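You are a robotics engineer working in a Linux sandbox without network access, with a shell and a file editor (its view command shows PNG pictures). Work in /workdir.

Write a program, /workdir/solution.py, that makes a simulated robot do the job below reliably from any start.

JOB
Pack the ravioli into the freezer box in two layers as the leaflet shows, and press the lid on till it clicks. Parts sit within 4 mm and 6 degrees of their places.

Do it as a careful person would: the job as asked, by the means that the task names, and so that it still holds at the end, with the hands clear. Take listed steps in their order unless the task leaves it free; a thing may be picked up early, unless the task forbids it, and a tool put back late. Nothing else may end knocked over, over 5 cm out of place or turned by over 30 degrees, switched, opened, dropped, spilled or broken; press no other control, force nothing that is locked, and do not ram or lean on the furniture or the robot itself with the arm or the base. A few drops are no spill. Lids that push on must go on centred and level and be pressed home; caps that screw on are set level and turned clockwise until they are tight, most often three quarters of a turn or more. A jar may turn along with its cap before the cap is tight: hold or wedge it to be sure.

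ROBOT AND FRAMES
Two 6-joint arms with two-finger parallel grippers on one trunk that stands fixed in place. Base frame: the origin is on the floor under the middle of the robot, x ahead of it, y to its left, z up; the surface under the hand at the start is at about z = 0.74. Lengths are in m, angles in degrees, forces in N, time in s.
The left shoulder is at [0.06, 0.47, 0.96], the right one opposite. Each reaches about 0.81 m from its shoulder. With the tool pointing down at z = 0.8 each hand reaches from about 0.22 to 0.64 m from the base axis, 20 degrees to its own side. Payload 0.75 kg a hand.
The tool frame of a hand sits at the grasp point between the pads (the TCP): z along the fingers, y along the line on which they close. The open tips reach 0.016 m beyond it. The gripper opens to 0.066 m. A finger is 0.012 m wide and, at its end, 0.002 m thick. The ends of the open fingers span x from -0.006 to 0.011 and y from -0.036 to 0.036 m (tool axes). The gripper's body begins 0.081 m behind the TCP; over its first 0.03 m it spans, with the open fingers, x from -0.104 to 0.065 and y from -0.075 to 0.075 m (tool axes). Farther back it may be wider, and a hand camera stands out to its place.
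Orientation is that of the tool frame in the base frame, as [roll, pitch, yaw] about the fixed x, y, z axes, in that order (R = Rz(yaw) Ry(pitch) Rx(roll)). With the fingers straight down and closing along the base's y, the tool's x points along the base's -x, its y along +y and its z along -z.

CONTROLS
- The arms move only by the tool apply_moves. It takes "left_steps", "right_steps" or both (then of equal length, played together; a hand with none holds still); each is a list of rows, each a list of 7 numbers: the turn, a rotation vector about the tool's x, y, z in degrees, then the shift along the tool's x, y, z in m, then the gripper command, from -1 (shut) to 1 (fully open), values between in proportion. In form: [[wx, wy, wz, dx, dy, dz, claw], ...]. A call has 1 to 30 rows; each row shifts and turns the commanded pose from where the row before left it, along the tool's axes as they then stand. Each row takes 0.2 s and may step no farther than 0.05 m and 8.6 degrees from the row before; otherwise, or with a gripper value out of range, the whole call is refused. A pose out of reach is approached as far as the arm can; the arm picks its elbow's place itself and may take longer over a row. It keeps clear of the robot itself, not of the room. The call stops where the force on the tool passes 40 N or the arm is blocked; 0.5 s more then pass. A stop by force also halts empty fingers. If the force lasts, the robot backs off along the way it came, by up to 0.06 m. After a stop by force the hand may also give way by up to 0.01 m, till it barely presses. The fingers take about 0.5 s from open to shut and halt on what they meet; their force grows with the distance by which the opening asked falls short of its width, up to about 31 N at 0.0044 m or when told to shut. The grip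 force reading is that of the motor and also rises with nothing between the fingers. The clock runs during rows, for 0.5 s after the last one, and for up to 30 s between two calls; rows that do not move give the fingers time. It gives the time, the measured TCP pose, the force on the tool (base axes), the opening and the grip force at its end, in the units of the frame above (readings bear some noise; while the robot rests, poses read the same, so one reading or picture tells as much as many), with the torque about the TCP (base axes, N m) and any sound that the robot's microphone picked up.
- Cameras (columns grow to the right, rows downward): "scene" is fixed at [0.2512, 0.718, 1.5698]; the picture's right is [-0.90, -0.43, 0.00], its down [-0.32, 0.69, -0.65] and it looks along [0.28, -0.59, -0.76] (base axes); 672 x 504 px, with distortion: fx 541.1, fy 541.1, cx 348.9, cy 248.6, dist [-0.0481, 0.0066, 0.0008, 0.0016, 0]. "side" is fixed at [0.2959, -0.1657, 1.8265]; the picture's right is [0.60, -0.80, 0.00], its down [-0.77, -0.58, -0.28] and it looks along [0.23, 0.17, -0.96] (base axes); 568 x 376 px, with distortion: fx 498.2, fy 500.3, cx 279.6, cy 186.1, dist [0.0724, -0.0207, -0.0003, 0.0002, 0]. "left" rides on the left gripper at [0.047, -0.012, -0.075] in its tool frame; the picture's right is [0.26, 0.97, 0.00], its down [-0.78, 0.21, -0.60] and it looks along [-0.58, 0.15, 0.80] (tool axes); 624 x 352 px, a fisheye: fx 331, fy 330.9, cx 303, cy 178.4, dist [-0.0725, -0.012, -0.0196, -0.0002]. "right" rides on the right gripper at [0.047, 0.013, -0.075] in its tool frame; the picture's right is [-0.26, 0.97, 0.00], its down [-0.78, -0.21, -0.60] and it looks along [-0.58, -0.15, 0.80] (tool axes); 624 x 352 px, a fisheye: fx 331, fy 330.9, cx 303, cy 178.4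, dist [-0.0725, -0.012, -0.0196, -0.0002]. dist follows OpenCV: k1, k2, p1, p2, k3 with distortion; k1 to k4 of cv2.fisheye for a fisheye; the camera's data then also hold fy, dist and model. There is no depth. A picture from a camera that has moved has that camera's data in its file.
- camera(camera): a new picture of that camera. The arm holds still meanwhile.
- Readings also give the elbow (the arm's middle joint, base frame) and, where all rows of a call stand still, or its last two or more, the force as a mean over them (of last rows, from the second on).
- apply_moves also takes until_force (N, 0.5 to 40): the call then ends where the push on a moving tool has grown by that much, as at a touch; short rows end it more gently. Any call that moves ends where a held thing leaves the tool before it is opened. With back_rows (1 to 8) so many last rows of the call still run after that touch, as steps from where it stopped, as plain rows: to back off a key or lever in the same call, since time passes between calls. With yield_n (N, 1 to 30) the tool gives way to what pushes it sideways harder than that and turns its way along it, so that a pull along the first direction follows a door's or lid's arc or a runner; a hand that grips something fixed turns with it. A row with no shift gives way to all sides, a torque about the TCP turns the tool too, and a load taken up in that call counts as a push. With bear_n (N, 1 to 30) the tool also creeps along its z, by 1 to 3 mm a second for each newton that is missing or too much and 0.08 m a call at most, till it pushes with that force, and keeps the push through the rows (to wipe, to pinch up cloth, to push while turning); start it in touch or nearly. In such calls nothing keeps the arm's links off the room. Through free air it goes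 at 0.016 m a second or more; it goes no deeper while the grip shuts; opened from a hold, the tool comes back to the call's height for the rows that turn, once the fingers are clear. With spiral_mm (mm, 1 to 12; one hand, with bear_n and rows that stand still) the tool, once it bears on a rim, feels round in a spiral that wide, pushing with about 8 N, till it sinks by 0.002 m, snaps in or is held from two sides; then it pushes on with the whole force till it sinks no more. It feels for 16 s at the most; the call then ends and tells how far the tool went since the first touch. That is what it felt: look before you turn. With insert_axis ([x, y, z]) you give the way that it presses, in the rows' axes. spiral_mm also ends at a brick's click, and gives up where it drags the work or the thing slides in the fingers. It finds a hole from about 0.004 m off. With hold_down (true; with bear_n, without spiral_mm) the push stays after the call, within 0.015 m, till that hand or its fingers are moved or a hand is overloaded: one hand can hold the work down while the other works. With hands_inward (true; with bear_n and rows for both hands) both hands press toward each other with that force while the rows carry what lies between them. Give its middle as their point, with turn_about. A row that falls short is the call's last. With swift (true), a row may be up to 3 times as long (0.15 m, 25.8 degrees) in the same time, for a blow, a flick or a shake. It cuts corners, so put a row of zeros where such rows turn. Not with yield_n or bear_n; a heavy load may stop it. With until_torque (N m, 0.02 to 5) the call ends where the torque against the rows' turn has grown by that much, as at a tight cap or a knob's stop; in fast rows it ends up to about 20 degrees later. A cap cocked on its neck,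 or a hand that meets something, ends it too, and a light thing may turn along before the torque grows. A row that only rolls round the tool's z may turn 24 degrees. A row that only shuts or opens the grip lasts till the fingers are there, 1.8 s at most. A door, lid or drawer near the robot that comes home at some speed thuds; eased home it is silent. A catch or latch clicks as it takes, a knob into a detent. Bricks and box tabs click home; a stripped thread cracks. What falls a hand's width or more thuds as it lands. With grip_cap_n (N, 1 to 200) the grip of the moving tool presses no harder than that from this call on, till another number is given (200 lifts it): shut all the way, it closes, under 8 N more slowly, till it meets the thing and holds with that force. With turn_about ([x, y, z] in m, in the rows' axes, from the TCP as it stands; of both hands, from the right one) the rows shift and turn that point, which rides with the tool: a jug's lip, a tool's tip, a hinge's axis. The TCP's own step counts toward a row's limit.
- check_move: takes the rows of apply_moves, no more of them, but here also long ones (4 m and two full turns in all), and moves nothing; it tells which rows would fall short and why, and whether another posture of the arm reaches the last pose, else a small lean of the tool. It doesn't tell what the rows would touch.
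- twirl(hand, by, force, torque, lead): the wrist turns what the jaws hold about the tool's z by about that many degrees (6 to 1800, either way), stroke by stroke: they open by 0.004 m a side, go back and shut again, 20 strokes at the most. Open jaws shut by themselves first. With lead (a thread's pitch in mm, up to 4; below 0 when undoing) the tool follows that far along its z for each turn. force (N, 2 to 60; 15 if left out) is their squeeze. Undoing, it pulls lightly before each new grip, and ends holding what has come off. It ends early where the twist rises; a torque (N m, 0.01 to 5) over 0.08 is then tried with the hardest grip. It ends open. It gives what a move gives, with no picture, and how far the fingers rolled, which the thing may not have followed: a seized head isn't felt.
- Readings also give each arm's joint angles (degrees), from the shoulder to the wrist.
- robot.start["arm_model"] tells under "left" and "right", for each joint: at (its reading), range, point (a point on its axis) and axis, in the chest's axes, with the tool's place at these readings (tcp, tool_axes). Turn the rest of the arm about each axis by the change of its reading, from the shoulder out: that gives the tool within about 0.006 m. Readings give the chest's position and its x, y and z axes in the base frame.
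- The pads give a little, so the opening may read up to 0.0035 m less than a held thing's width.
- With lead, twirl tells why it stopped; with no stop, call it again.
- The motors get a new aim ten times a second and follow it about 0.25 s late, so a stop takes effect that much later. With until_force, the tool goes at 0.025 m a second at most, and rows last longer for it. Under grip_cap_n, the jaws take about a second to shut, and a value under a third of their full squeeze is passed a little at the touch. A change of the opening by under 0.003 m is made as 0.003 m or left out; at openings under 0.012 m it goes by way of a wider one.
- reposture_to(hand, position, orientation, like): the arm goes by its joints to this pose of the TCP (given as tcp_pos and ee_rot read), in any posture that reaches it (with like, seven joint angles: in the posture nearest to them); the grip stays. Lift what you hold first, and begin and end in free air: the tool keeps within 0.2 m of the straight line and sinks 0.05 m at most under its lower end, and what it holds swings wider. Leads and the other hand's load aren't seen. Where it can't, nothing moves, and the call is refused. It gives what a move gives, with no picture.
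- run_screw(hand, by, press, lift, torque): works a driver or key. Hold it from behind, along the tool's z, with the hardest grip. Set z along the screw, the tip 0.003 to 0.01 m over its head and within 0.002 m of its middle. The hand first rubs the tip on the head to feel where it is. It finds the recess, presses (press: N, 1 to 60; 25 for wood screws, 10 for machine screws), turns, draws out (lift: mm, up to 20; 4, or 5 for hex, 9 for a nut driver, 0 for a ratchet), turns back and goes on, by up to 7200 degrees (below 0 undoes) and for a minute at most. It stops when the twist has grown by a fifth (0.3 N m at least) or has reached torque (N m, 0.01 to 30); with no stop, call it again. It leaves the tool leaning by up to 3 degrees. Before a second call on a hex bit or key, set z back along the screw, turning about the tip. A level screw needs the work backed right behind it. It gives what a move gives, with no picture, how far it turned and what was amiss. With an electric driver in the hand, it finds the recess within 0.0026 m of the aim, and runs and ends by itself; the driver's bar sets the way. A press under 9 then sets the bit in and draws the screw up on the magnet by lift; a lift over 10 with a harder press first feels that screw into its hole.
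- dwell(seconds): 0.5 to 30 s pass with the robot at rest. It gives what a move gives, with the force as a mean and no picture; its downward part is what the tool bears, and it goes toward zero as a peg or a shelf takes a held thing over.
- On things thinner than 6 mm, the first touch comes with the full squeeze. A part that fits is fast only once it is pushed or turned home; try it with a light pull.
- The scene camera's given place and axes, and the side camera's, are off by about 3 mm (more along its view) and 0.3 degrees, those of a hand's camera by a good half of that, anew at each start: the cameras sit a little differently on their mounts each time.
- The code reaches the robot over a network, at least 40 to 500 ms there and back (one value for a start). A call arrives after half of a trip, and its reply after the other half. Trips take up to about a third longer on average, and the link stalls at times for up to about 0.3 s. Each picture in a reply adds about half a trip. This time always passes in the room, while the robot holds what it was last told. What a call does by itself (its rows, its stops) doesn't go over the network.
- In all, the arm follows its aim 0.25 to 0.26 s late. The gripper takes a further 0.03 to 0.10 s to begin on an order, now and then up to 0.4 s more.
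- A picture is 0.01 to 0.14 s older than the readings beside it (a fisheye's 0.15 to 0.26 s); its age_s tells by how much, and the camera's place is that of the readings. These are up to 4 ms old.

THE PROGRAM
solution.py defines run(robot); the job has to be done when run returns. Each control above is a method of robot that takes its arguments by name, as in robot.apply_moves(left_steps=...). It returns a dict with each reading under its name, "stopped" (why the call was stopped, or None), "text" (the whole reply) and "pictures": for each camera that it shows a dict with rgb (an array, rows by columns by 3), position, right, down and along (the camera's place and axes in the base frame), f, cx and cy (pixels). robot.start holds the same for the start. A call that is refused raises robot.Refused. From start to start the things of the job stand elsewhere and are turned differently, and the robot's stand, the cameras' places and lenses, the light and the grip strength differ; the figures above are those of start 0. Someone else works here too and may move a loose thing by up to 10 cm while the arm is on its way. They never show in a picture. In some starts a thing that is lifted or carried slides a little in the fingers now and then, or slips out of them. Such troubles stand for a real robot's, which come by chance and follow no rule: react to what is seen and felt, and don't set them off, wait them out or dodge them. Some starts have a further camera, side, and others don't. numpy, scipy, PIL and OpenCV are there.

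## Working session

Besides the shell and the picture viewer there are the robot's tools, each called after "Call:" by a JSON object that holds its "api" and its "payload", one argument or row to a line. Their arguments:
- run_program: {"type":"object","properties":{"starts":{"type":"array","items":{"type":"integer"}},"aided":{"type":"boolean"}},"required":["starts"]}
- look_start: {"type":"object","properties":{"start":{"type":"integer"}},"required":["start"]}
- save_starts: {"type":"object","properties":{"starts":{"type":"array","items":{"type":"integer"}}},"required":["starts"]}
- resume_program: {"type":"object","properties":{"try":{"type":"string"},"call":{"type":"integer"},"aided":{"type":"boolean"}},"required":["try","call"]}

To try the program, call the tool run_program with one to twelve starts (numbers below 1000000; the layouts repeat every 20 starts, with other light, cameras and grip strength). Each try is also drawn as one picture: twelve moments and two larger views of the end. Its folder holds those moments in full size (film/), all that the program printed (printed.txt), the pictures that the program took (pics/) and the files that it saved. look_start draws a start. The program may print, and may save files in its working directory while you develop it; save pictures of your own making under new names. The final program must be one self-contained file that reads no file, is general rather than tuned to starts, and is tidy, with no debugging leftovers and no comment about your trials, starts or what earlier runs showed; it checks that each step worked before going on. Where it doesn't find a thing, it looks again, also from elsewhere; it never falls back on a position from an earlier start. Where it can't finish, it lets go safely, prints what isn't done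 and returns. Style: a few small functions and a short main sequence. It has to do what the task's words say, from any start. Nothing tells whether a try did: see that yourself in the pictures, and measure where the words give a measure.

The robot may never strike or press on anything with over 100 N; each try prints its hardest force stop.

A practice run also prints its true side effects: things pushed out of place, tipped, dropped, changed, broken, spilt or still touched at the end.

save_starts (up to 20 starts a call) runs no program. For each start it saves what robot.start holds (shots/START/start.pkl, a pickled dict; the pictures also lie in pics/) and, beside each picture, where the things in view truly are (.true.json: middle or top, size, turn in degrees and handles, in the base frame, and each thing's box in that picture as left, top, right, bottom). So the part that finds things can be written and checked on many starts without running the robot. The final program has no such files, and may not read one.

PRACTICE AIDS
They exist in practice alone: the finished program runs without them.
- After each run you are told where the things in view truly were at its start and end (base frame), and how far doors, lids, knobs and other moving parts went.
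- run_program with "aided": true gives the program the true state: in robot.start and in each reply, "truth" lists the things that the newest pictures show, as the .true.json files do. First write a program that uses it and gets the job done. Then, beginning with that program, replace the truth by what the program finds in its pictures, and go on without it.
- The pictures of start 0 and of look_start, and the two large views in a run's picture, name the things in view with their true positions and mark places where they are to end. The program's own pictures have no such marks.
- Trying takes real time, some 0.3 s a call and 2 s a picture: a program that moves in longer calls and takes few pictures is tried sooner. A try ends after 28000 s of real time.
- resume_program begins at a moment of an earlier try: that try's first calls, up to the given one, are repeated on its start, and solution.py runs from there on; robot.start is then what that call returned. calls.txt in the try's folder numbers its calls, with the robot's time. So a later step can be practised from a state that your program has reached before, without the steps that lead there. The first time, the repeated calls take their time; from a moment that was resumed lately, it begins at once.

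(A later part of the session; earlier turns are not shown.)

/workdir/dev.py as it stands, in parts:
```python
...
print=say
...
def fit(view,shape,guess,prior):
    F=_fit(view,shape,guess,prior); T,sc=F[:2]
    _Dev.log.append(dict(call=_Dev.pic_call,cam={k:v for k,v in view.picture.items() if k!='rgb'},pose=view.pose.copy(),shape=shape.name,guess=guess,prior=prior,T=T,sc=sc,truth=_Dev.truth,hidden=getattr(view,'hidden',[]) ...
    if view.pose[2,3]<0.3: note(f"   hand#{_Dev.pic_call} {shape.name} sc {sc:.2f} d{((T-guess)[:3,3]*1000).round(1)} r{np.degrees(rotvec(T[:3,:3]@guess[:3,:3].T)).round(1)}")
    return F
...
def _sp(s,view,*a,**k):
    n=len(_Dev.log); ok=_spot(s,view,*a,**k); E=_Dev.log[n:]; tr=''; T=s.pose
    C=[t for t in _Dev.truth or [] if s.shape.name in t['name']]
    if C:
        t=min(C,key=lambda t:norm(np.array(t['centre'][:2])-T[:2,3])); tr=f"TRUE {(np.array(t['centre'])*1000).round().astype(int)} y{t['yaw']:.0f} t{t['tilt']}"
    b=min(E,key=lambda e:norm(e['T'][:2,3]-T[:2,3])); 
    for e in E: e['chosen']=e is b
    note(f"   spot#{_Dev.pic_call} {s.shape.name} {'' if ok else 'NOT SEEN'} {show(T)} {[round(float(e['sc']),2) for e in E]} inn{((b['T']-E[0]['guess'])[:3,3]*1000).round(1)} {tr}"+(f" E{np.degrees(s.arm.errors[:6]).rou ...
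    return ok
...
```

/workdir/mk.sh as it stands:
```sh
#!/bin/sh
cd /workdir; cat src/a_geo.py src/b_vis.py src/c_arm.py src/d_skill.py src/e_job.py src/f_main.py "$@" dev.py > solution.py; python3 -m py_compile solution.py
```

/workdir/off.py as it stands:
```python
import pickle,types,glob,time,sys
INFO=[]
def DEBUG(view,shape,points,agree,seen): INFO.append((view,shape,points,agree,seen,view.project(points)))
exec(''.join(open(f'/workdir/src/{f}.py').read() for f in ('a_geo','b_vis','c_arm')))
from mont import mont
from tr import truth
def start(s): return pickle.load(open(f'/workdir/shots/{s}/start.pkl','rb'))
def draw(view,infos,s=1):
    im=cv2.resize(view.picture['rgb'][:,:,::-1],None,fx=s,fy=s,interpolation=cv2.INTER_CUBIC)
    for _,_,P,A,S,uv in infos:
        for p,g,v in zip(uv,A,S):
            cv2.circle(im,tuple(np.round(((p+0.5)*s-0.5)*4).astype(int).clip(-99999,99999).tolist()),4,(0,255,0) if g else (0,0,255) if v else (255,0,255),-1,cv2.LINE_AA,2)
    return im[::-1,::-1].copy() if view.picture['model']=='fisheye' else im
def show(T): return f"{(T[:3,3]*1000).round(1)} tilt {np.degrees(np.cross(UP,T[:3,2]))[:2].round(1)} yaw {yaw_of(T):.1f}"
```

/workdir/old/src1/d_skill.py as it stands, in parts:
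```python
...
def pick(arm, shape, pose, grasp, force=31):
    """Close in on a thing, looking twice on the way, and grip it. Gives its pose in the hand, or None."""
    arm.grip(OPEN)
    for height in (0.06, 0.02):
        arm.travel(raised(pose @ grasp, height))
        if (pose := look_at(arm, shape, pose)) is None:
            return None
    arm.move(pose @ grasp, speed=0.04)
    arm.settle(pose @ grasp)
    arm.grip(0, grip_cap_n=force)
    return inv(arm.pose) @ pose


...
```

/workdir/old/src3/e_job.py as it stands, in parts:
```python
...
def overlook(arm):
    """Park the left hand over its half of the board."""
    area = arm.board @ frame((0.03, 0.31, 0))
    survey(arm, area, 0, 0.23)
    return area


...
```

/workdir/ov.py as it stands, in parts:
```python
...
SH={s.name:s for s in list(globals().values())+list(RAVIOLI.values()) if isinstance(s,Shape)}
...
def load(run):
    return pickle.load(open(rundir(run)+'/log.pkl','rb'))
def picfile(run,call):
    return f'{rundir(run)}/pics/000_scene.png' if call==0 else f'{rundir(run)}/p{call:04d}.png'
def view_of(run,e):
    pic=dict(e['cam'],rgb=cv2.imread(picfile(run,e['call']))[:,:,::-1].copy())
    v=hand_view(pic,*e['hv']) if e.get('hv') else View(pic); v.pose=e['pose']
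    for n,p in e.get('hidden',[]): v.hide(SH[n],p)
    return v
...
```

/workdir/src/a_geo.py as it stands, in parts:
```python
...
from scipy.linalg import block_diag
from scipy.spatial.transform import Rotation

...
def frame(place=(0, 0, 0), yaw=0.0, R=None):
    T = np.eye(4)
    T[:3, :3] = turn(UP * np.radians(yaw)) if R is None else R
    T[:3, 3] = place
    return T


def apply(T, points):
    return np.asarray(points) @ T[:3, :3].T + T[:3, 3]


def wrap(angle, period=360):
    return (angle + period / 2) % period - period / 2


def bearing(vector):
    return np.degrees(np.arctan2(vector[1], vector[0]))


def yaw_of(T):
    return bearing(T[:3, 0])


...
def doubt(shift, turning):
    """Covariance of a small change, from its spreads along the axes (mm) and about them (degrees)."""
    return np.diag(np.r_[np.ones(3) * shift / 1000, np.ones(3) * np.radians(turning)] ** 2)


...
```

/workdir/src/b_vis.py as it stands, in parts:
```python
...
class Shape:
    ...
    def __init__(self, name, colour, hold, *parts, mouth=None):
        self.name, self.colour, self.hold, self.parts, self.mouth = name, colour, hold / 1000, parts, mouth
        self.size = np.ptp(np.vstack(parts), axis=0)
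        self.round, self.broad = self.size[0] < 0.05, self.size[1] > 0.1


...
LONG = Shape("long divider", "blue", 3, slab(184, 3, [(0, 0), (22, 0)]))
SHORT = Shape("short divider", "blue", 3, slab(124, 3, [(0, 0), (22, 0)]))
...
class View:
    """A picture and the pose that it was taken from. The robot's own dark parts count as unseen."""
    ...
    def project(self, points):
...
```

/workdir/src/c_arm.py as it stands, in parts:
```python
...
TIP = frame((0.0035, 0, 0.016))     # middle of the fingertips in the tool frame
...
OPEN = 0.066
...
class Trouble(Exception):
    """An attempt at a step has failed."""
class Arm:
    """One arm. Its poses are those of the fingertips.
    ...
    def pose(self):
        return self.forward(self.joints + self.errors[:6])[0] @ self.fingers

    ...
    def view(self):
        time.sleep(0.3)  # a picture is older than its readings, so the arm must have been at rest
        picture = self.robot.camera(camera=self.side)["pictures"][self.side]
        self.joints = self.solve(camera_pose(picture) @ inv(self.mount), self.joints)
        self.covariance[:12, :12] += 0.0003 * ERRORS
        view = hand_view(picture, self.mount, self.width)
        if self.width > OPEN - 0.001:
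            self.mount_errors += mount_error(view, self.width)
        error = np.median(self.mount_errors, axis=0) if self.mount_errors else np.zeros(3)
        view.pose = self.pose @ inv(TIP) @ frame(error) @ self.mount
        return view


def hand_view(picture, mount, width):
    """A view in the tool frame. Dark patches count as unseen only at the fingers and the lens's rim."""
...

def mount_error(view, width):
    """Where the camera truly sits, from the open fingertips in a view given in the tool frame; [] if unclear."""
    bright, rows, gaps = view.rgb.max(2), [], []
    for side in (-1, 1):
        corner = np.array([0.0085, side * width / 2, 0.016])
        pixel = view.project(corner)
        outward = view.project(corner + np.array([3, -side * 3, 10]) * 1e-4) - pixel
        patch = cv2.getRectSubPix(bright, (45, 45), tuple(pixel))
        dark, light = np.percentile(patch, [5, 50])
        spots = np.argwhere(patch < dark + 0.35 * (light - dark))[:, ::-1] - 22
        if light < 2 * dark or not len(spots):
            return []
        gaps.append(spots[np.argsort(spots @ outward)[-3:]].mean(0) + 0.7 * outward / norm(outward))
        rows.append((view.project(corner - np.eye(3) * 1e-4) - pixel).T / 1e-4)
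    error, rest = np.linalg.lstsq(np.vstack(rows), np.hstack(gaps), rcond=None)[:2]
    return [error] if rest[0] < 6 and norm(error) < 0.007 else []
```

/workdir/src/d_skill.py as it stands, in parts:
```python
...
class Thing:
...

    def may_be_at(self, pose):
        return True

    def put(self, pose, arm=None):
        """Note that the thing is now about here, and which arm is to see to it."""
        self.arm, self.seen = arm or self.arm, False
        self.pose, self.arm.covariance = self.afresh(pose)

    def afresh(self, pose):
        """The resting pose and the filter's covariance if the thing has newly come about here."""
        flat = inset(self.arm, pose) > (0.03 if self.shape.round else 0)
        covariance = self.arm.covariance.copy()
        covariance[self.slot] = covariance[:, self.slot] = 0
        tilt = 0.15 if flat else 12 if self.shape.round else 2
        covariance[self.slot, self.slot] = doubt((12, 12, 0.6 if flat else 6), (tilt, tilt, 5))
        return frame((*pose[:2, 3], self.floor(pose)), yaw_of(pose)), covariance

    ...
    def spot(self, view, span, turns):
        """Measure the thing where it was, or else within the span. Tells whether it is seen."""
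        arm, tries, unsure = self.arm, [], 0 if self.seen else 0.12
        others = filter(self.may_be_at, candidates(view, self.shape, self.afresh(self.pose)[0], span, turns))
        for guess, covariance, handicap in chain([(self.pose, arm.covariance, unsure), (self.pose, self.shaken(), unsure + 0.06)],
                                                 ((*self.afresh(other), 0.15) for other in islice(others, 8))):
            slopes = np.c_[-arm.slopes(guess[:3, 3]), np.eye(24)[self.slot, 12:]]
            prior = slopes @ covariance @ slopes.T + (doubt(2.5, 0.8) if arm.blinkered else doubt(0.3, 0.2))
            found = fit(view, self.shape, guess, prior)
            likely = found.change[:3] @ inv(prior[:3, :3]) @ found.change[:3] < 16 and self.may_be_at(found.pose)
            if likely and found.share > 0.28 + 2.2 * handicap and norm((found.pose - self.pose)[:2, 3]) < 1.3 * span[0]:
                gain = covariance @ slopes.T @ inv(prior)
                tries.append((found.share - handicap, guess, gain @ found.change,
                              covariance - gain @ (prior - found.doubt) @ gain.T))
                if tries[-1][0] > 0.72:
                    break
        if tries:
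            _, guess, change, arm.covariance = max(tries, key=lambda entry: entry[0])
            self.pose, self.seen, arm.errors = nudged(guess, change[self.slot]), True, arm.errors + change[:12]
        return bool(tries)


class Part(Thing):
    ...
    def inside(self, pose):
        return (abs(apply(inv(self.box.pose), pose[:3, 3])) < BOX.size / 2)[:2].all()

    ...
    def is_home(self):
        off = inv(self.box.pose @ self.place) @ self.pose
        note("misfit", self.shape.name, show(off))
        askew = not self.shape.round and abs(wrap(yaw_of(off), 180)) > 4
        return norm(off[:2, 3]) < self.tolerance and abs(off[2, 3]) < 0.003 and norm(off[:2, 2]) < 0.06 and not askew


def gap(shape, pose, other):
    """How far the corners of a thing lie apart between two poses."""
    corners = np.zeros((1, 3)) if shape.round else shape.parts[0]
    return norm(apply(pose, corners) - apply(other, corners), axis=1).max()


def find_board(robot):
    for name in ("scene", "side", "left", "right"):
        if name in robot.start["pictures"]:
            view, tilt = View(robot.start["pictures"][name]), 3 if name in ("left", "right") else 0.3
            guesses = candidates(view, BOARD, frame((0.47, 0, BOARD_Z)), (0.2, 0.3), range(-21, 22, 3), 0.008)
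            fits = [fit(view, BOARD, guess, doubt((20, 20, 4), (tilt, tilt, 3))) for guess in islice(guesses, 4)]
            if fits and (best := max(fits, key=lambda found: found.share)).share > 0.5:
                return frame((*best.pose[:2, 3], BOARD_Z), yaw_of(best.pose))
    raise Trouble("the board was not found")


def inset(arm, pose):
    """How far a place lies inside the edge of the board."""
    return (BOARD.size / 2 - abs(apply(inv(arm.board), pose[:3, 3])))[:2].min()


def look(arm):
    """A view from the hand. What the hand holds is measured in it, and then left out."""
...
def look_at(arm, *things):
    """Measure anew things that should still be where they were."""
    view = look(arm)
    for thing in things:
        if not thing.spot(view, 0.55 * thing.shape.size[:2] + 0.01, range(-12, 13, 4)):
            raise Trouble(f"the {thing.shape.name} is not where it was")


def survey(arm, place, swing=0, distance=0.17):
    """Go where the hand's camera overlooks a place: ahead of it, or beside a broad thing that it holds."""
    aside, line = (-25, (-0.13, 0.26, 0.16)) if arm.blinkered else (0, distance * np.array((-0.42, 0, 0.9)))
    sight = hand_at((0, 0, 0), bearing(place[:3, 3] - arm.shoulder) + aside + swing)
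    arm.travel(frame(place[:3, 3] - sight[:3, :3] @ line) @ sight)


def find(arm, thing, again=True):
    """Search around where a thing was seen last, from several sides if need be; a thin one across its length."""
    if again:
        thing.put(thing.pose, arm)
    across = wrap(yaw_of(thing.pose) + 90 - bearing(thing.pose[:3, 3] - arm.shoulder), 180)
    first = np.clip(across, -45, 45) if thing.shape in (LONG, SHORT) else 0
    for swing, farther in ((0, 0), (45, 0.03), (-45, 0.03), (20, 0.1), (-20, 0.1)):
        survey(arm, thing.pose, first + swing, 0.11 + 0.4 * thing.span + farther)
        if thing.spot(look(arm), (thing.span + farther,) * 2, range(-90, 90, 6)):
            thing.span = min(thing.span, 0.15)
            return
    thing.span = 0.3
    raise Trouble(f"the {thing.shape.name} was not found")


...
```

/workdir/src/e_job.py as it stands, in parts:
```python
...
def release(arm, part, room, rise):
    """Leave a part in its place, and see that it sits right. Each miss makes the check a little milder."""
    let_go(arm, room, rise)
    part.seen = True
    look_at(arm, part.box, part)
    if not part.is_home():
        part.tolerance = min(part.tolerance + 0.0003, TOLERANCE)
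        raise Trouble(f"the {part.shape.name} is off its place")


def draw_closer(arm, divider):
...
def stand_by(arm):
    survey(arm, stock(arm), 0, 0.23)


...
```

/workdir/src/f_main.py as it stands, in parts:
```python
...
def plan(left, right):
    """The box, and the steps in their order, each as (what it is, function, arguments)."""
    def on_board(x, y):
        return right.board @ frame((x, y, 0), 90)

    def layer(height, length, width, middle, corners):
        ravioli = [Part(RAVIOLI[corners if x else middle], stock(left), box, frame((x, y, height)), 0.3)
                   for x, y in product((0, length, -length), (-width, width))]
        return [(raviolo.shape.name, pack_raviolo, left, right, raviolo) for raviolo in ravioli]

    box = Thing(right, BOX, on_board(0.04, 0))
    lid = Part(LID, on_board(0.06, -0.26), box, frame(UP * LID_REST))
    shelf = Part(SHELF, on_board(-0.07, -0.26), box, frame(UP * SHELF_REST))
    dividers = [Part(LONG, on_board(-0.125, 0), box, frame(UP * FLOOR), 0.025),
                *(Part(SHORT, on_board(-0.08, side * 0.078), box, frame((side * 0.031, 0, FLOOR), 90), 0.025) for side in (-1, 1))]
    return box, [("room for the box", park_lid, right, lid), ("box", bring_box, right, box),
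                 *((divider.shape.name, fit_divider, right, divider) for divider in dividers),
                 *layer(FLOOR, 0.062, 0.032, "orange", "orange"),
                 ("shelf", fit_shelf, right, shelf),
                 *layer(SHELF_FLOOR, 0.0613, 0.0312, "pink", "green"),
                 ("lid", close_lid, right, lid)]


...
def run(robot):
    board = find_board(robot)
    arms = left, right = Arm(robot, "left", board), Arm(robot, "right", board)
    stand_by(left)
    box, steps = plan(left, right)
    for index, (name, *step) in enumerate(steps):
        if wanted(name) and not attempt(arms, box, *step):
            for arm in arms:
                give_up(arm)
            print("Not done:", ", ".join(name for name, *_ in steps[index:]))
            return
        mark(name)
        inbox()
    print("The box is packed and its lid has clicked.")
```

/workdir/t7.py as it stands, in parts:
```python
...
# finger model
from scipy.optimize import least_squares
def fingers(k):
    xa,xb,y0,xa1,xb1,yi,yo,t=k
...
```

View /workdir/v/m0.png

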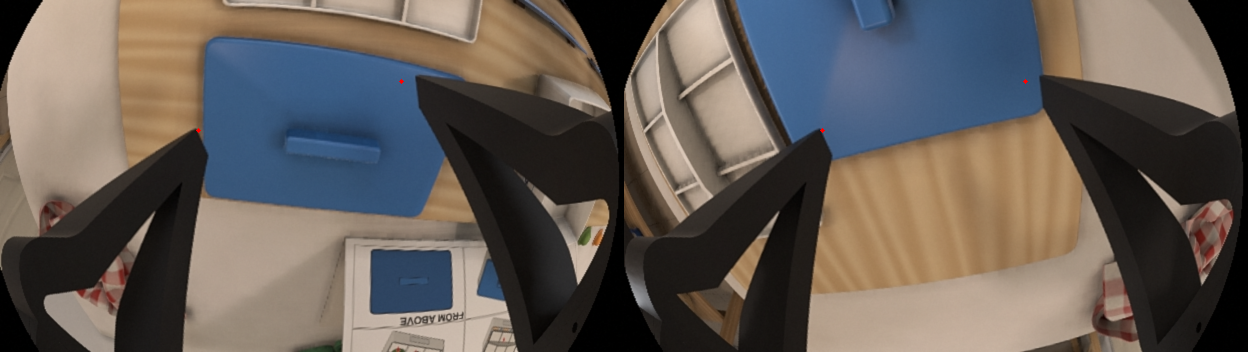

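```bash
cd /workdir && python3 - <<'EOF'
def sub(f,a,b):
    s=open(f).read(); assert s.count(a)==1,(f,a,s.count(a)); open(f,'w').write(s.replace(a,b))
A='src/a_geo.py'; C='src/c_arm.py'; D='src/d_skill.py'; E='src/e_job.py'; F='src/f_main.py'
sub(A,"from scipy.spatial.transform","from scipy.optimize import least_squares\nfrom scipy.spatial.transform")
sub(C,'''        view = hand_view(picture, self.mount, self.width)
        if self.width > OPEN - 0.001:
            self.mount_errors += mount_error(view, self.width)
        error = np.median(self.mount_errors, axis=0) if self.mount_errors else np.zeros(3)
        view.pose = self.pose @ inv(TIP) @ frame(error) @ self.mount
        return view
''','''        if self.width > OPEN - 0.001:
            self.mount_errors += mount_error(View(picture, self.mount), self.width)
        view = hand_view(picture, frame(np.median(self.mount_errors or [(0, 0, 0)], axis=0)) @ self.mount, self.width)
        view.pose = self.pose @ inv(TIP) @ view.pose
        return view
''')
s=open(C).read(); i=s.index('def mount_error')
s=s[:i]+'''def mount_error(view, width):
    """How far the camera sits off its place, from the open fingertips in a view in the tool frame; [] if unclear."""
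    corners, tips = np.array([(0.0085, -width / 2, 0.016), (0.0085, width / 2, 0.016)]), []
    for corner, pixel in zip(corners, view.project(corners)):
        outward = view.project(corner + np.array([3, -3 * np.sign(corner[1]), 10]) * 1e-4) - pixel
        patch = cv2.getRectSubPix(view.rgb.max(2), (45, 45), tuple(pixel))
        dark, light = np.percentile(patch, [3, 50])
        spots = np.argwhere(patch < dark + 0.35 * (light - dark))[:, ::-1] - 22
        if light < 2 * dark or not len(spots):
            return []
        tips.append(pixel + spots[np.argsort(spots @ outward)[-3:]].mean(0) + 0.7 * outward / norm(outward))
    found = least_squares(lambda error: (view.project(corners - error) - tips).ravel(), np.zeros(3), method="lm")
    return [found.x] if found.cost < 3 and norm(found.x @ view.pose[:3, :3] / (0.006, 0.006, 0.014)) < 1 else []


'''
open(C,'w').write(s)
EOF
cat > t44.py <<'EOF'
from ov import *
for d in sorted(glob.glob('runs/01[789]*')):
    run=d[5:]; L=load(run); seen=set(); M={0:[],1:[]}; N={0:0,1:0}; F={}
    for e in L:
        if e.get('hv') and e['call'] not in seen and e['hv'][1]>OPEN-0.001 and e['call']<200:
            seen.add(e['call']); pic=dict(e['cam'],rgb=cv2.imread(picfile(run,e['call']))[:,:,::-1].copy())
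            v=View(pic,e['hv'][0]); side=int(e['hv'][0][1,3]<0); M[side]+=[x@v.pose[:3,:3] for x in mount_error(v,e['hv'][1])]; N[side]+=1
            if M[side]: F.setdefault(side,N[side])
    print(d[-3:],*[f"{'RL'[s]} {len(M[s])}/{N[s]} first {F.get(s)} {(np.median(M[s],0)*1000).round(1)} bad {[i for i,m in enumerate(M[s]) if norm(m-np.median(M[s],0))>0.0015]}" for s in (0,1) if M[s]])
EOF
python3 t44.py
```

```text
100 R 16/22 first 1 [-0.3 -0.6  4.3] bad [8, 9] L 4/7 first 4 [ 0.8 -1.7  4.2] bad [0]
101 R 17/27 first 1 [ 2.   0.  -1.1] bad [] L 7/7 first 1 [-2.   0.7  2.2] bad []
102 R 5/14 first 1 [0.8 0.1 1.6] bad [4]
103 R 15/26 first 1 [ 0.5 -2.3  1.1] bad [6, 7] L 6/8 first 1 [-1.4 -1.4 -2.1] bad []
104 R 14/23 first 1 [-0.8 -0.8  0.3] bad [3, 6, 8, 12] L 7/9 first 1 [ 2.5 -0.2  1.6] bad []
105 R 5/15 first 1 [ 1.4 -1.8 -1.4] bad [3]
106 R 13/23 first 1 [-0.4 -1.5  2.8] bad [] L 10/10 first 1 [ 0.  -1.1  3. ] bad []
107 R 27/54 first 1 [ 0.2 -0.2  1.5] bad [6, 20]
108 R 4/11 first 1 [-0.1 -1.2  2.1] bad []
109 R 15/18 first 1 [-1.7 -1.5  0.4] bad []
110 R 20/32 first 1 [-0.4  1.3  1.1] bad [] L 7/7 first 1 [-0.7 -1.2 -1.4] bad []
118 R 16/30 first 1 [-0.2 -0.7  2.4] bad [13] L 7/7 first 1 [-0.1 -0.3  0.1] bad []
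120 R 16/23 first 1 [ 2.3 -0.3  3. ] bad [7] L 6/8 first 2 [-1.1  1.1  2.8] bad [0]
121 R 22/30 first 1 [1.6 0.6 2.3] bad [10] L 6/7 first 1 [ 2.4 -0.3 -2.7] bad []
122 R 11/24 first 1 [ 0.9 -0.2  0.8] bad [] L 4/6 first 1 [ 1.4 -1.6 -3. ] bad []
123 R 14/23 first 1 [-0.8 -0.6  2.5] bad [] L 9/10 first 1 [-1.1 -0.8 -1.4] bad []
124 R 15/23 first 1 [ 0.3 -1.2 -0.3] bad [] L 9/9 first 1 [-0.5  0.6  0.3] bad []
125 R 13/25 first 1 [ 0.  -1.1  0.3] bad [] L 8/10 first 1 [2.4 1.2 4.1] bad []
126 R 14/25 first 1 [ 0.3 -0.3 -0.2] bad [] L 9/9 first 1 [-1.4  0.4 -0.7] bad []
127 R 12/23 first 1 [-0.5 -0.   4.5] bad [] L 8/10 first 1 [0.6 1.5 2.6] bad []
128 R 14/25 first 1 [-1.  -0.7 -0.4] bad [3] L 3/7 first 1 [-0.1 -3.   0.4] bad []
129 R 11/18 first 1 [-1.4  0.3  4.8] bad []
130 R 13/25 first 1 [-2.2 -1.7 -0.2] bad [5] L 7/7 first 1 [ 0.2  0.8 -1.7] bad []
131 R 11/23 first 1 [ 0.7 -1.6 -2.4] bad [] L 8/9 first 2 [-0.7 -1.2  4.5] bad []
123 R 19/26 first 1 [-0.8 -0.6  2.4] bad [] L 6/7 first 1 [-1.2 -0.8 -1.8] bad []
125 R 15/25 first 1 [ 0.  -1.2  0.1] bad [] L 8/9 first 1 [2.4 1.3 4.1] bad []
132 R 8/10 first 1 [0.  0.9 2.4] bad []
133 R 14/24 first 1 [-1.8  0.3 -2.1] bad [] L 5/6 first 1 [1.  1.  1.1] bad []
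134 R 16/23 first 1 [2.3 0.5 1.1] bad [5] L 8/9 first 1 [-0.4  1.5 -0.9] bad []
135 R 11/25 first 1 [-0.2 -2.8 -1.5] bad [] L 6/8 first 1 [ 2.2 -0.4  4.3] bad []
136 R 14/24 first 1 [-1.8  0.2 -2.5] bad [] L 8/8 first 1 [ 3.  -0.4  6.3] bad []
137 R 15/25 first 1 [-2.5 -1.6  0.7] bad [] L 7/7 first 1 [-0.5 -1.3  0.3] bad []
138 R 9/22 first 1 [-1.8 -0.4  2.5] bad [] L 9/10 first 1 [-0.1 -1.1  1. ] bad []
139 R 8/21 first 1 [-1.9 -1.1  8.5] bad []
140 R 14/22 first 1 [-0.5 -0.8 -2.1] bad [7] L 4/7 first 2 [ 0.4 -1.8  3.7] bad [0]
150 R 19/28 first 1 [ 0.8 -0.8  0.3] bad [] L 7/7 first 1 [-0.1 -2.7  2.6] bad []
```

```bash
cd /workdir && cat > t46.py <<'EOF'
from ov import *
import collections
R=collections.defaultdict(list)
for d in sorted(glob.glob('runs/01[89]*')):
    run=d[5:]; L=load(run); n=collections.Counter()
    for e in L:
        if e.get('chosen') and e['prior'][0,0]>0.008**2 and e['sc']>0.5 and n[e['shape']]<3:
            n[e['shape']]+=1
            v=view_of(run,e); F=fit(v,SH[e['shape']],e['guess'],e['prior'])
            R[e['shape']].append((round(float(np.sqrt(np.linalg.eigvalsh(F.doubt[:2,:2]).max())*1000),1),d[-3:],e['call']))
for k,v in R.items(): v.sort(); print(k,len(v),'med',v[len(v)//2][0],'top',v[-10:])
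EOF
python3 t46.py
```

```text
lid 42 med 0.8 top [(0.9, '127', 3), (0.9, '128', 3), (0.9, '130', 698), (0.9, '132', 3), (0.9, '134', 3), (0.9, '136', 3), (0.9, '136', 683), (0.9, '138', 3), (1.0, '133', 3), (1.0, '138', 822)]
box 72 med 0.6 top [(0.8, '135', 57), (0.8, '138', 17), (0.8, '150', 18), (0.9, '121', 33), (0.9, '125', 44), (0.9, '127', 41), (0.9, '129', 44), (0.9, '135', 19), (1.1, '139', 49), (1.4, '137', 20)]
long divider 46 med 3.1 top [(4.3, '136', 57), (4.3, '139', 61), (4.5, '131', 60), (4.6, '138', 59), (5.2, '130', 54), (6.2, '140', 66), (12.3, '123', 50), (12.4, '123', 34), (13.1, '132', 32), (13.1, '140', 37)]
short divider 69 med 1.1 top [(3.0, '137', 84), (3.0, '139', 85), (3.1, '123', 96), (3.1, '128', 80), (3.1, '150', 86), (3.2, '130', 78), (3.2, '131', 84), (3.2, '138', 98), (3.5, '129', 80), (7.9, '124', 79)]
orange raviolo 63 med 0.3 top [(2.4, '140', 119), (2.4, '150', 130), (2.5, '130', 119), (3.2, '128', 111), (3.6, '138', 126), (4.0, '138', 158), (6.1, '124', 109), (6.3, '123', 111), (6.4, '123', 125), (6.6, '133', 111)]
shelf 19 med 0.6 top [(0.6, '127', 354), (0.6, '128', 374), (0.6, '130', 395), (0.6, '131', 360), (0.6, '134', 364), (0.6, '135', 388), (0.6, '136', 375), (0.6, '137', 377), (0.6, '140', 375), (0.7, '137', 381)]
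green raviolo 51 med 0.3 top [(1.2, '134', 486), (1.2, '135', 502), (1.2, '137', 513), (1.2, '140', 479), (1.3, '125', 481), (1.3, '131', 385), (4.4, '136', 520), (4.7, '138', 633), (4.8, '123', 488), (5.2, '128', 404)]
pink raviolo 51 med 0.3 top [(1.1, '136', 401), (1.1, '140', 400), (1.6, '128', 490), (1.8, '138', 501), (1.9, '130', 505), (2.0, '138', 509), (2.0, '138', 517), (2.4, '125', 394), (4.2, '131', 471), (4.2, '137', 408)]
```

```bash
cd /workdir && grep -h "misfit .* divider" runs/01[89]*/dev.txt | awk '{ $1=""; print }' | grep -v "\[ *-\?[0-9][0-9][0-9]\?\.\|[0-9][0-9][0-9]\.[0-9]\? " | sort | awk '{printf "%s |", $0; if (NR%3==0) print ""}' | sed -E 's/ divider//g; s/ +/ /g'; python3 ov.py 019_start134 52-100 x1 >/dev/null; grep -n "spot#.*divider\|^==" runs/019_start134/dev.txt | head -24 | cut -c1-150
```

```text
 long [ 0.3 -1.3 0. ] t[-0. 0.] y-0.0 | long [ 1. 0.2 -0. ] t[ 0. -0.1] y180.0 | long [ 1.1 -0. 0. ] t[0. 0.] y-0.3 |
 long [ 1.1 -1.5 -0. ] t[-0.1 0. ] y-0.6 | long [ 1.2 0.6 -0. ] t[ 0. -0.1] y-179.9 | long [-0.1 0.7 0. ] t[0. 0.] y0.3 |
 long [-0.3 -0.1 -0. ] t[-0. -0.] y-0.4 | long [-0.4 -1.2 -0. ] t[-0. -0.] y-0.0 | long [-0.8 -0.3 0. ] t[-0.1 0. ] y-0.5 |
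 long [-1.2 -0.6 -0. ] t[-0. 0.1] y0.0 | long [-1.2 -0.6 -0. ] t[-0. 0.] y-0.2 | long [-1.2 1. 0. ] t[-0. 0.] y-0.3 |
 long [-1.3 -0.4 -0. ] t[-0. 0.1] y-0.1 | long [-1.3 -1.4 -0. ] t[-0.1 0. ] y-0.3 | long [-1.3 0.2 -0. ] t[-0.1 0. ] y-0.1 |
 long [-1.5 0.7 -0. ] t[-0. 0.] y-0.5 | long [-1.8 -0.3 -0. ] t[-0.1 0. ] y0.2 | long [-1.8 -1. -0. ] t[-0.1 0. ] y-0.3 |
 long [-1.9 0.1 0. ] t[-0. 0.] y-0.1 | long [-2.3 -0.6 -0. ] t[-0.1 -0. ] y-0.3 | long [-2.3 0.6 0. ] t[-0. 0.] y-0.4 |
 long [-2.5 -1.1 -0. ] t[-0. 0.1] y0.1 | long [-2.5 0.7 -0. ] t[-0. 0.] y0.1 | short [ -2.5 -13.7 0. ] t[0. 0.] y-90.6 |
 short [ 0.1 0.3 -0. ] t[ 0.1 -0. ] y179.9 | short [ 0.3 -0.3 0. ] t[0. 0.] y179.9 | short [ 0.8 -0.5 -0.1] t[-0.2 0. ] y-0.0 |
 short [ 1.1 2.1 -0.1] t[0.2 0.1] y179.8 | short [ 1.2 0.9 -0.1] t[ 0. -0.] y180.0 | short [ 1.7 0.9 -0. ] t[ 0.1 -0. ] y180.0 |
 short [-0. 1.1 -0. ] t[ 0.1 -0. ] y179.9 | short [-0.1 -0.2 -0. ] t[ 0.1 -0. ] y179.3 | short [-0.1 -0.9 -0. ] t[-0.1 -0. ] y-0.4 |
 short [-0.1 0.4 0. ] t[0.1 0. ] y179.5 | short [-0.1 0.6 -0. ] t[0. 0.] y179.5 | short [-0.2 -0.3 0. ] t[0.1 0. ] y179.8 |
 short [-0.2 0.2 -0.1] t[0.1 0. ] y179.8 | short [-0.3 0.6 0. ] t[ 0.1 -0.1] y179.5 | short [-0.4 0.4 -0. ] t[ 0.1 -0. ] y179.9 |
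 short [-0.4 0.7 -0. ] t[0.1 0. ] y179.6 | short [-0.5 0.3 0.1] t[-0.2 0. ] y0.0 | short [-0.6 -0.5 -0.1] t[0.1 0.1] y0.3 |
 short [-0.6 0. -0. ] t[-0.1 -0. ] y-0.1 | short [-0.7 0.5 -0.1] t[ 0.2 -0.1] y179.5 | short [-0.8 -0.1 -0. ] t[ 0.1 -0. ] y-180.0 |
 short [-1. 0.2 0. ] t[0.2 0. ] y179.8 | short [-1.1 -0.2 -0.1] t[ 0.1 -0. ] y179.4 | short [-1.1 0.7 -0. ] t[ 0.1 -0. ] y179.8 |
 short [-1.1 0.8 0. ] t[0.1 0. ] y-179.9 | short [-1.2 1.7 0. ] t[0.1 0. ] y179.8 | short [-1.3 -0. -0.1] t[0.1 0. ] y179.6 |
 short [-1.3 0. 0. ] t[ 0.1 -0. ] y179.8 | short [-1.4 1.2 -0.1] t[0.1 0. ] y179.3 | short [-1.6 -0.8 -0. ] t[0.1 0. ] y179.8 |
 short [-1.8 -0.6 -0. ] t[0. 0.] y179.7 | short [-1.8 0.1 -0.1] t[ 0.1 -0. ] y179.8 | short [-1.9 -0.4 -0.1] t[ 0.1 -0.1] y178.6 |
 short [-2.1 0.2 -0.1] t[0.1 0. ] y179.4 | short [-2.1 0.8 -0. ] t[ 0. -0.] y179.3 | short [-2.2 1.2 -0.1] t[0.1 0. ] y179.7 |
 short [-3.8 0.8 0. ] t[0. 0.] y-179.7 | short [0.4 0.8 0. ] t[ 0.1 -0. ] y179.7 | short [0.5 1.8 0.1] t[0.1 0. ] y179.8 |
 short [0.7 1.1 0. ] t[ 0.1 -0. ] y179.7 | short [0.9 0.1 0. ] t[0.1 0. ] y-180.0 | short [1. 0.5 0. ] t[ 0.1 -0. ] y-0.3 |
 short [1. 1.1 0.1] t[ 0.2 -0. ] y-179.9 | short [1.6 0.9 0. ] t[0.1 0. ] y179.8 |16:== room for the box call 15 clock 29.2
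32:== box call 30 clock 59.0
34:   spot#32 long divider  [301.2 -99.1 752. ] t[ 0. -0.] y90.6 [0.62, 0.63, 0.64, 0.65, 0.08, 0.68, 0.08, 0.09] inn[-3.2 -1.3 -0.1] TRUE [ 300 -100 
37:   spot#34 long divider  [ 301.6 -100.2  751.7] t[-0.  -0.1] y90.1 [0.5, 0.55, 0.5, 0.44, 0.32, 0.27, 0.3, 0.25, 0.21] inn[ 1.4 -1.1 -0.6] TRUE [ 3
39:   spot#36 long divider  [ 301.3 -100.6  751.6] t[-0.  -0.1] y89.9 [0.49, 0.43, 0.47, 0.27, 0.43, 0.24, 0.32, 0.24, 0.25, 0.2] inn[-0.1 -0.3 -0.3] 
68:   spot#57 long divider  [ 499.4 -392.1  756.1] t[-0. -0.] y89.8 [0.82] inn[ 0.7 -1.4 -0.1] TRUE [ 497 -392  767] y-90 t0
70:== long divider call 57 clock 99.8
73:   spot#59 short divider  [ 346.5 -178.6  752. ] t[-0. -0.] y90.4 [0.87] inn[-3.1 -3.2 -0.1] TRUE [ 345 -178  763] y-90 t0
76:   spot#61 short divider  [ 346.7 -179.   751.8] t[-0. -0.] y90.3 [0.9] inn[ 0.6 -0.2 -0.3] TRUE [ 345 -178  763] y-90 t0
78:   spot#63 short divider  [ 346.5 -179.2  751.8] t[-0. -0.] y90.2 [0.97] inn[-0.3 -0.2 -0.1] TRUE [ 345 -178  763] y-90 t0
110:   spot#86 short divider  [ 496.  -423.6  756. ] t[-0.  0.] y-0.2 [0.73] inn[ 0.8 -0.9 -0.1] TRUE [ 495 -423  767] y180 t0
112:== short divider call 86 clock 144.5
116:   spot#88 short divider  [345.6 -23.2 752. ] t[ 0. -0.] y90.4 [0.88] inn[-3.6 -3.6 -0.1] TRUE [345 -22 763] y-90 t0
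119:   spot#90 short divider  [346.  -23.6 751.7] t[-0. -0.] y90.3 [0.95] inn[ 0.8 -0.3 -0.4] TRUE [345 -22 763] y-90 t0
121:   spot#92 short divider  [346.  -23.7 751.7] t[-0.  -0.1] y90.2 [0.77] inn[-0.1 -0.1 -0.1] TRUE [345 -22 763] y-90 t0
147:   spot#110 short divider  [ 501.3 -362.3  756. ] t[-0.  0.] y-1.8 [0.75] inn[ 1.1 -0.6 -0.1] TRUE [ 500 -362  767] y178 t0
149:== short divider call 110 clock 185.8
200:== orange raviolo call 151 clock 247.1
254:== orange raviolo call 194 clock 315.4
308:== orange raviolo call 238 clock 394.9
362:== orange raviolo call 279 clock 464.7
414:== orange raviolo call 317 clock 532.4
475:== orange raviolo call 362 clock 608.9
516:== shelf call 389 clock 653.9
```

```bash
cd /workdir && python3 - <<'EOF'
def sub(f,a,b):
    s=open(f).read(); assert s.count(a)==1,(f,a,s.count(a)); open(f,'w').write(s.replace(a,b))
B='src/b_vis.py'; C='src/c_arm.py'; D='src/d_skill.py'; E='src/e_job.py'; F='src/f_main.py'
sub(B,"self.round, self.broad = self.size[0] < 0.05, self.size[1] > 0.1","self.round, self.thin, self.broad = self.size[0] < 0.05, self.size[1] < 0.01, self.size[1] > 0.1")
sub(D,'''    def may_be_at(self, pose):
        return True
''','''    def lies_flat(self, pose):
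        return inset(self.arm, pose) > (0.03 if self.shape.round else 0)

    def may_be_at(self, pose):
        return True
''')
sub(D,'''        flat = inset(self.arm, pose) > (0.03 if self.shape.round else 0)
        covariance = self.arm.covariance.copy()
''','''        flat, covariance = self.lies_flat(pose), self.arm.covariance.copy()
''')
sub(D,'''    def may_be_at(self, pose):
        """What lies elsewhere in the box is packed already."""
        return not self.inside(pose) or norm((pose - self.pose)[:2, 3]) < 0.028
''','''    def lies_flat(self, pose):
        """A divider may stick in its guides."""
        return super().lies_flat(pose) and not (self.shape.thin and self.inside(pose))

    def may_be_at(self, pose):
        """What lies elsewhere in the box is packed already."""
        return not self.inside(pose) or gap(self.shape, pose, self.pose) < 0.028
''')
sub(D,'''        askew = not self.shape.round and abs(wrap(yaw_of(off), 180)) > 4
        return norm(off[:2, 3]) < self.tolerance and abs(off[2, 3]) < 0.003 and norm(off[:2, 2]) < 0.06 and not askew
''','''        shift = off[:2, 3] * (0.5 if self.shape.thin else 1, 1)  # the guides hide a divider's ends
        askew = not self.shape.round and abs(wrap(yaw_of(off), 180)) > 4
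        return norm(shift) < self.tolerance and abs(off[2, 3]) < 0.003 and norm(off[:2, 2]) < 0.07 and not askew
''')
sub(D,'''                tries.append((found.share - handicap, guess, gain @ found.change,
                              covariance - gain @ (prior - found.doubt) @ gain.T))
''','''                tries.append((found.share - handicap, guess, gain @ found.change, np.trace(found.doubt[:2, :2]) ** 0.5,
                              covariance - gain @ (prior - found.doubt) @ gain.T))
''')
sub(D,"_, guess, change, arm.covariance = max(","_, guess, change, self.vagueness, arm.covariance = max(")
sub(D,"self.arm, self.seen = arm or self.arm, False","self.arm, self.seen, self.vagueness = arm or self.arm, False, np.inf")
sub(D,'''def find(arm, thing, again=True):
    """Search around where a thing was seen last, from several sides if need be; a thin one across its length."""
    if again:
        thing.put(thing.pose, arm)
    across = wrap(yaw_of(thing.pose) + 90 - bearing(thing.pose[:3, 3] - arm.shoulder), 180)
    first = np.clip(across, -45, 45) if thing.shape in (LONG, SHORT) else 0
    for swing, farther in ((0, 0), (45, 0.03), (-45, 0.03), (20, 0.1), (-20, 0.1)):
        survey(arm, thing.pose, first + swing, 0.11 + 0.4 * thing.span + farther)
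        if thing.spot(look(arm), (thing.span + farther,) * 2, range(-90, 90, 6)):
            thing.span = min(thing.span, 0.15)
            return
''','''def overlook(arm, thing, swing=0, farther=0.0):
    """Survey a thing; a thin one across its length, at its nearer end."""
    place = thing.pose
    if thing.shape.thin:
        place = place @ frame((np.sign(apply(inv(place), arm.shoulder)[0]) * (thing.shape.size[0] / 2 - 0.04), 0, 0))
        swing += np.clip(wrap(yaw_of(place) + 90 - bearing(place[:3, 3] - arm.shoulder), 180), -45, 45)
    survey(arm, place, swing, 0.11 + 0.4 * thing.span + farther)


def find(arm, thing, again=True):
    """Search around where a thing was seen last, from several sides if need be."""
    if again:
        thing.put(thing.pose, arm)
    for swing, farther in ((0, 0), (45, 0.03), (-45, 0.03), (20, 0.1), (-20, 0.1)):
        overlook(arm, thing, swing, farther)
        if thing.spot(look(arm), (thing.span + farther,) * 2, range(-90, 90, 6)) and thing.vagueness < 0.003:
            thing.span = min(thing.span, 0.15)
            return
''')
sub(D,'''    for name in ("scene", "side", "left", "right"):
        if name in robot.start["pictures"]:
            view, tilt = View(robot.start["pictures"][name]), 3 if name in ("left", "right") else 0.3
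''','''    """The board's pose from the first pictures, or else from new ones; None if no camera shows it."""
    for again, name in product((False, True), ("scene", "side", "left", "right")):
        if name in robot.start["pictures"]:
            reply = robot.camera(camera=name) if again else robot.start
            view, tilt = View(reply["pictures"][name]), 3 if name in ("left", "right") else 0.3
''')
sub(D,'''    raise Trouble("the board was not found")
''','''    return None
''')
sub(E,'''    look_at(arm, part.box, part)
    if not part.is_home():
''','''    look_at(arm, part.box, part)
    if part.shape.thin:  # its height only shows from the side
        overlook(arm, part)
        look_at(arm, part.box, part)
    if not part.is_home():
''')
sub(F,'''    return box, [("room for the box", park_lid, right, lid), ("box", bring_box, right, box),
''','''    return box, [("room for the hands", stand_by, left), ("room for the box", park_lid, right, lid), ("box", bring_box, right, box),
''')
sub(F,'''    arms = left, right = Arm(robot, "left", board), Arm(robot, "right", board)
    stand_by(left)
    box, steps = plan(left, right)
''','''    if board is None:
        print("Nothing is done: the board with the things was not found.")
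        return
    arms = Arm(robot, "left", board), Arm(robot, "right", board)
    box, steps = plan(*arms)
''')
sub('dev.py','''inn{((b['T']-E[0]['guess'])[:3,3]*1000).round(1)} {tr}"''','''inn{((b['T']-E[0]['guess'])[:3,3]*1000).round(1)} v{s.vagueness*1000:.1f} {tr}"''')
EOF
cat > e2.py <<'EOF'
def wanted(name): return 'room' in name or 'box' in name or 'divider' in name
EOF
./mk.sh e2.py
```

```text
(no output)
```

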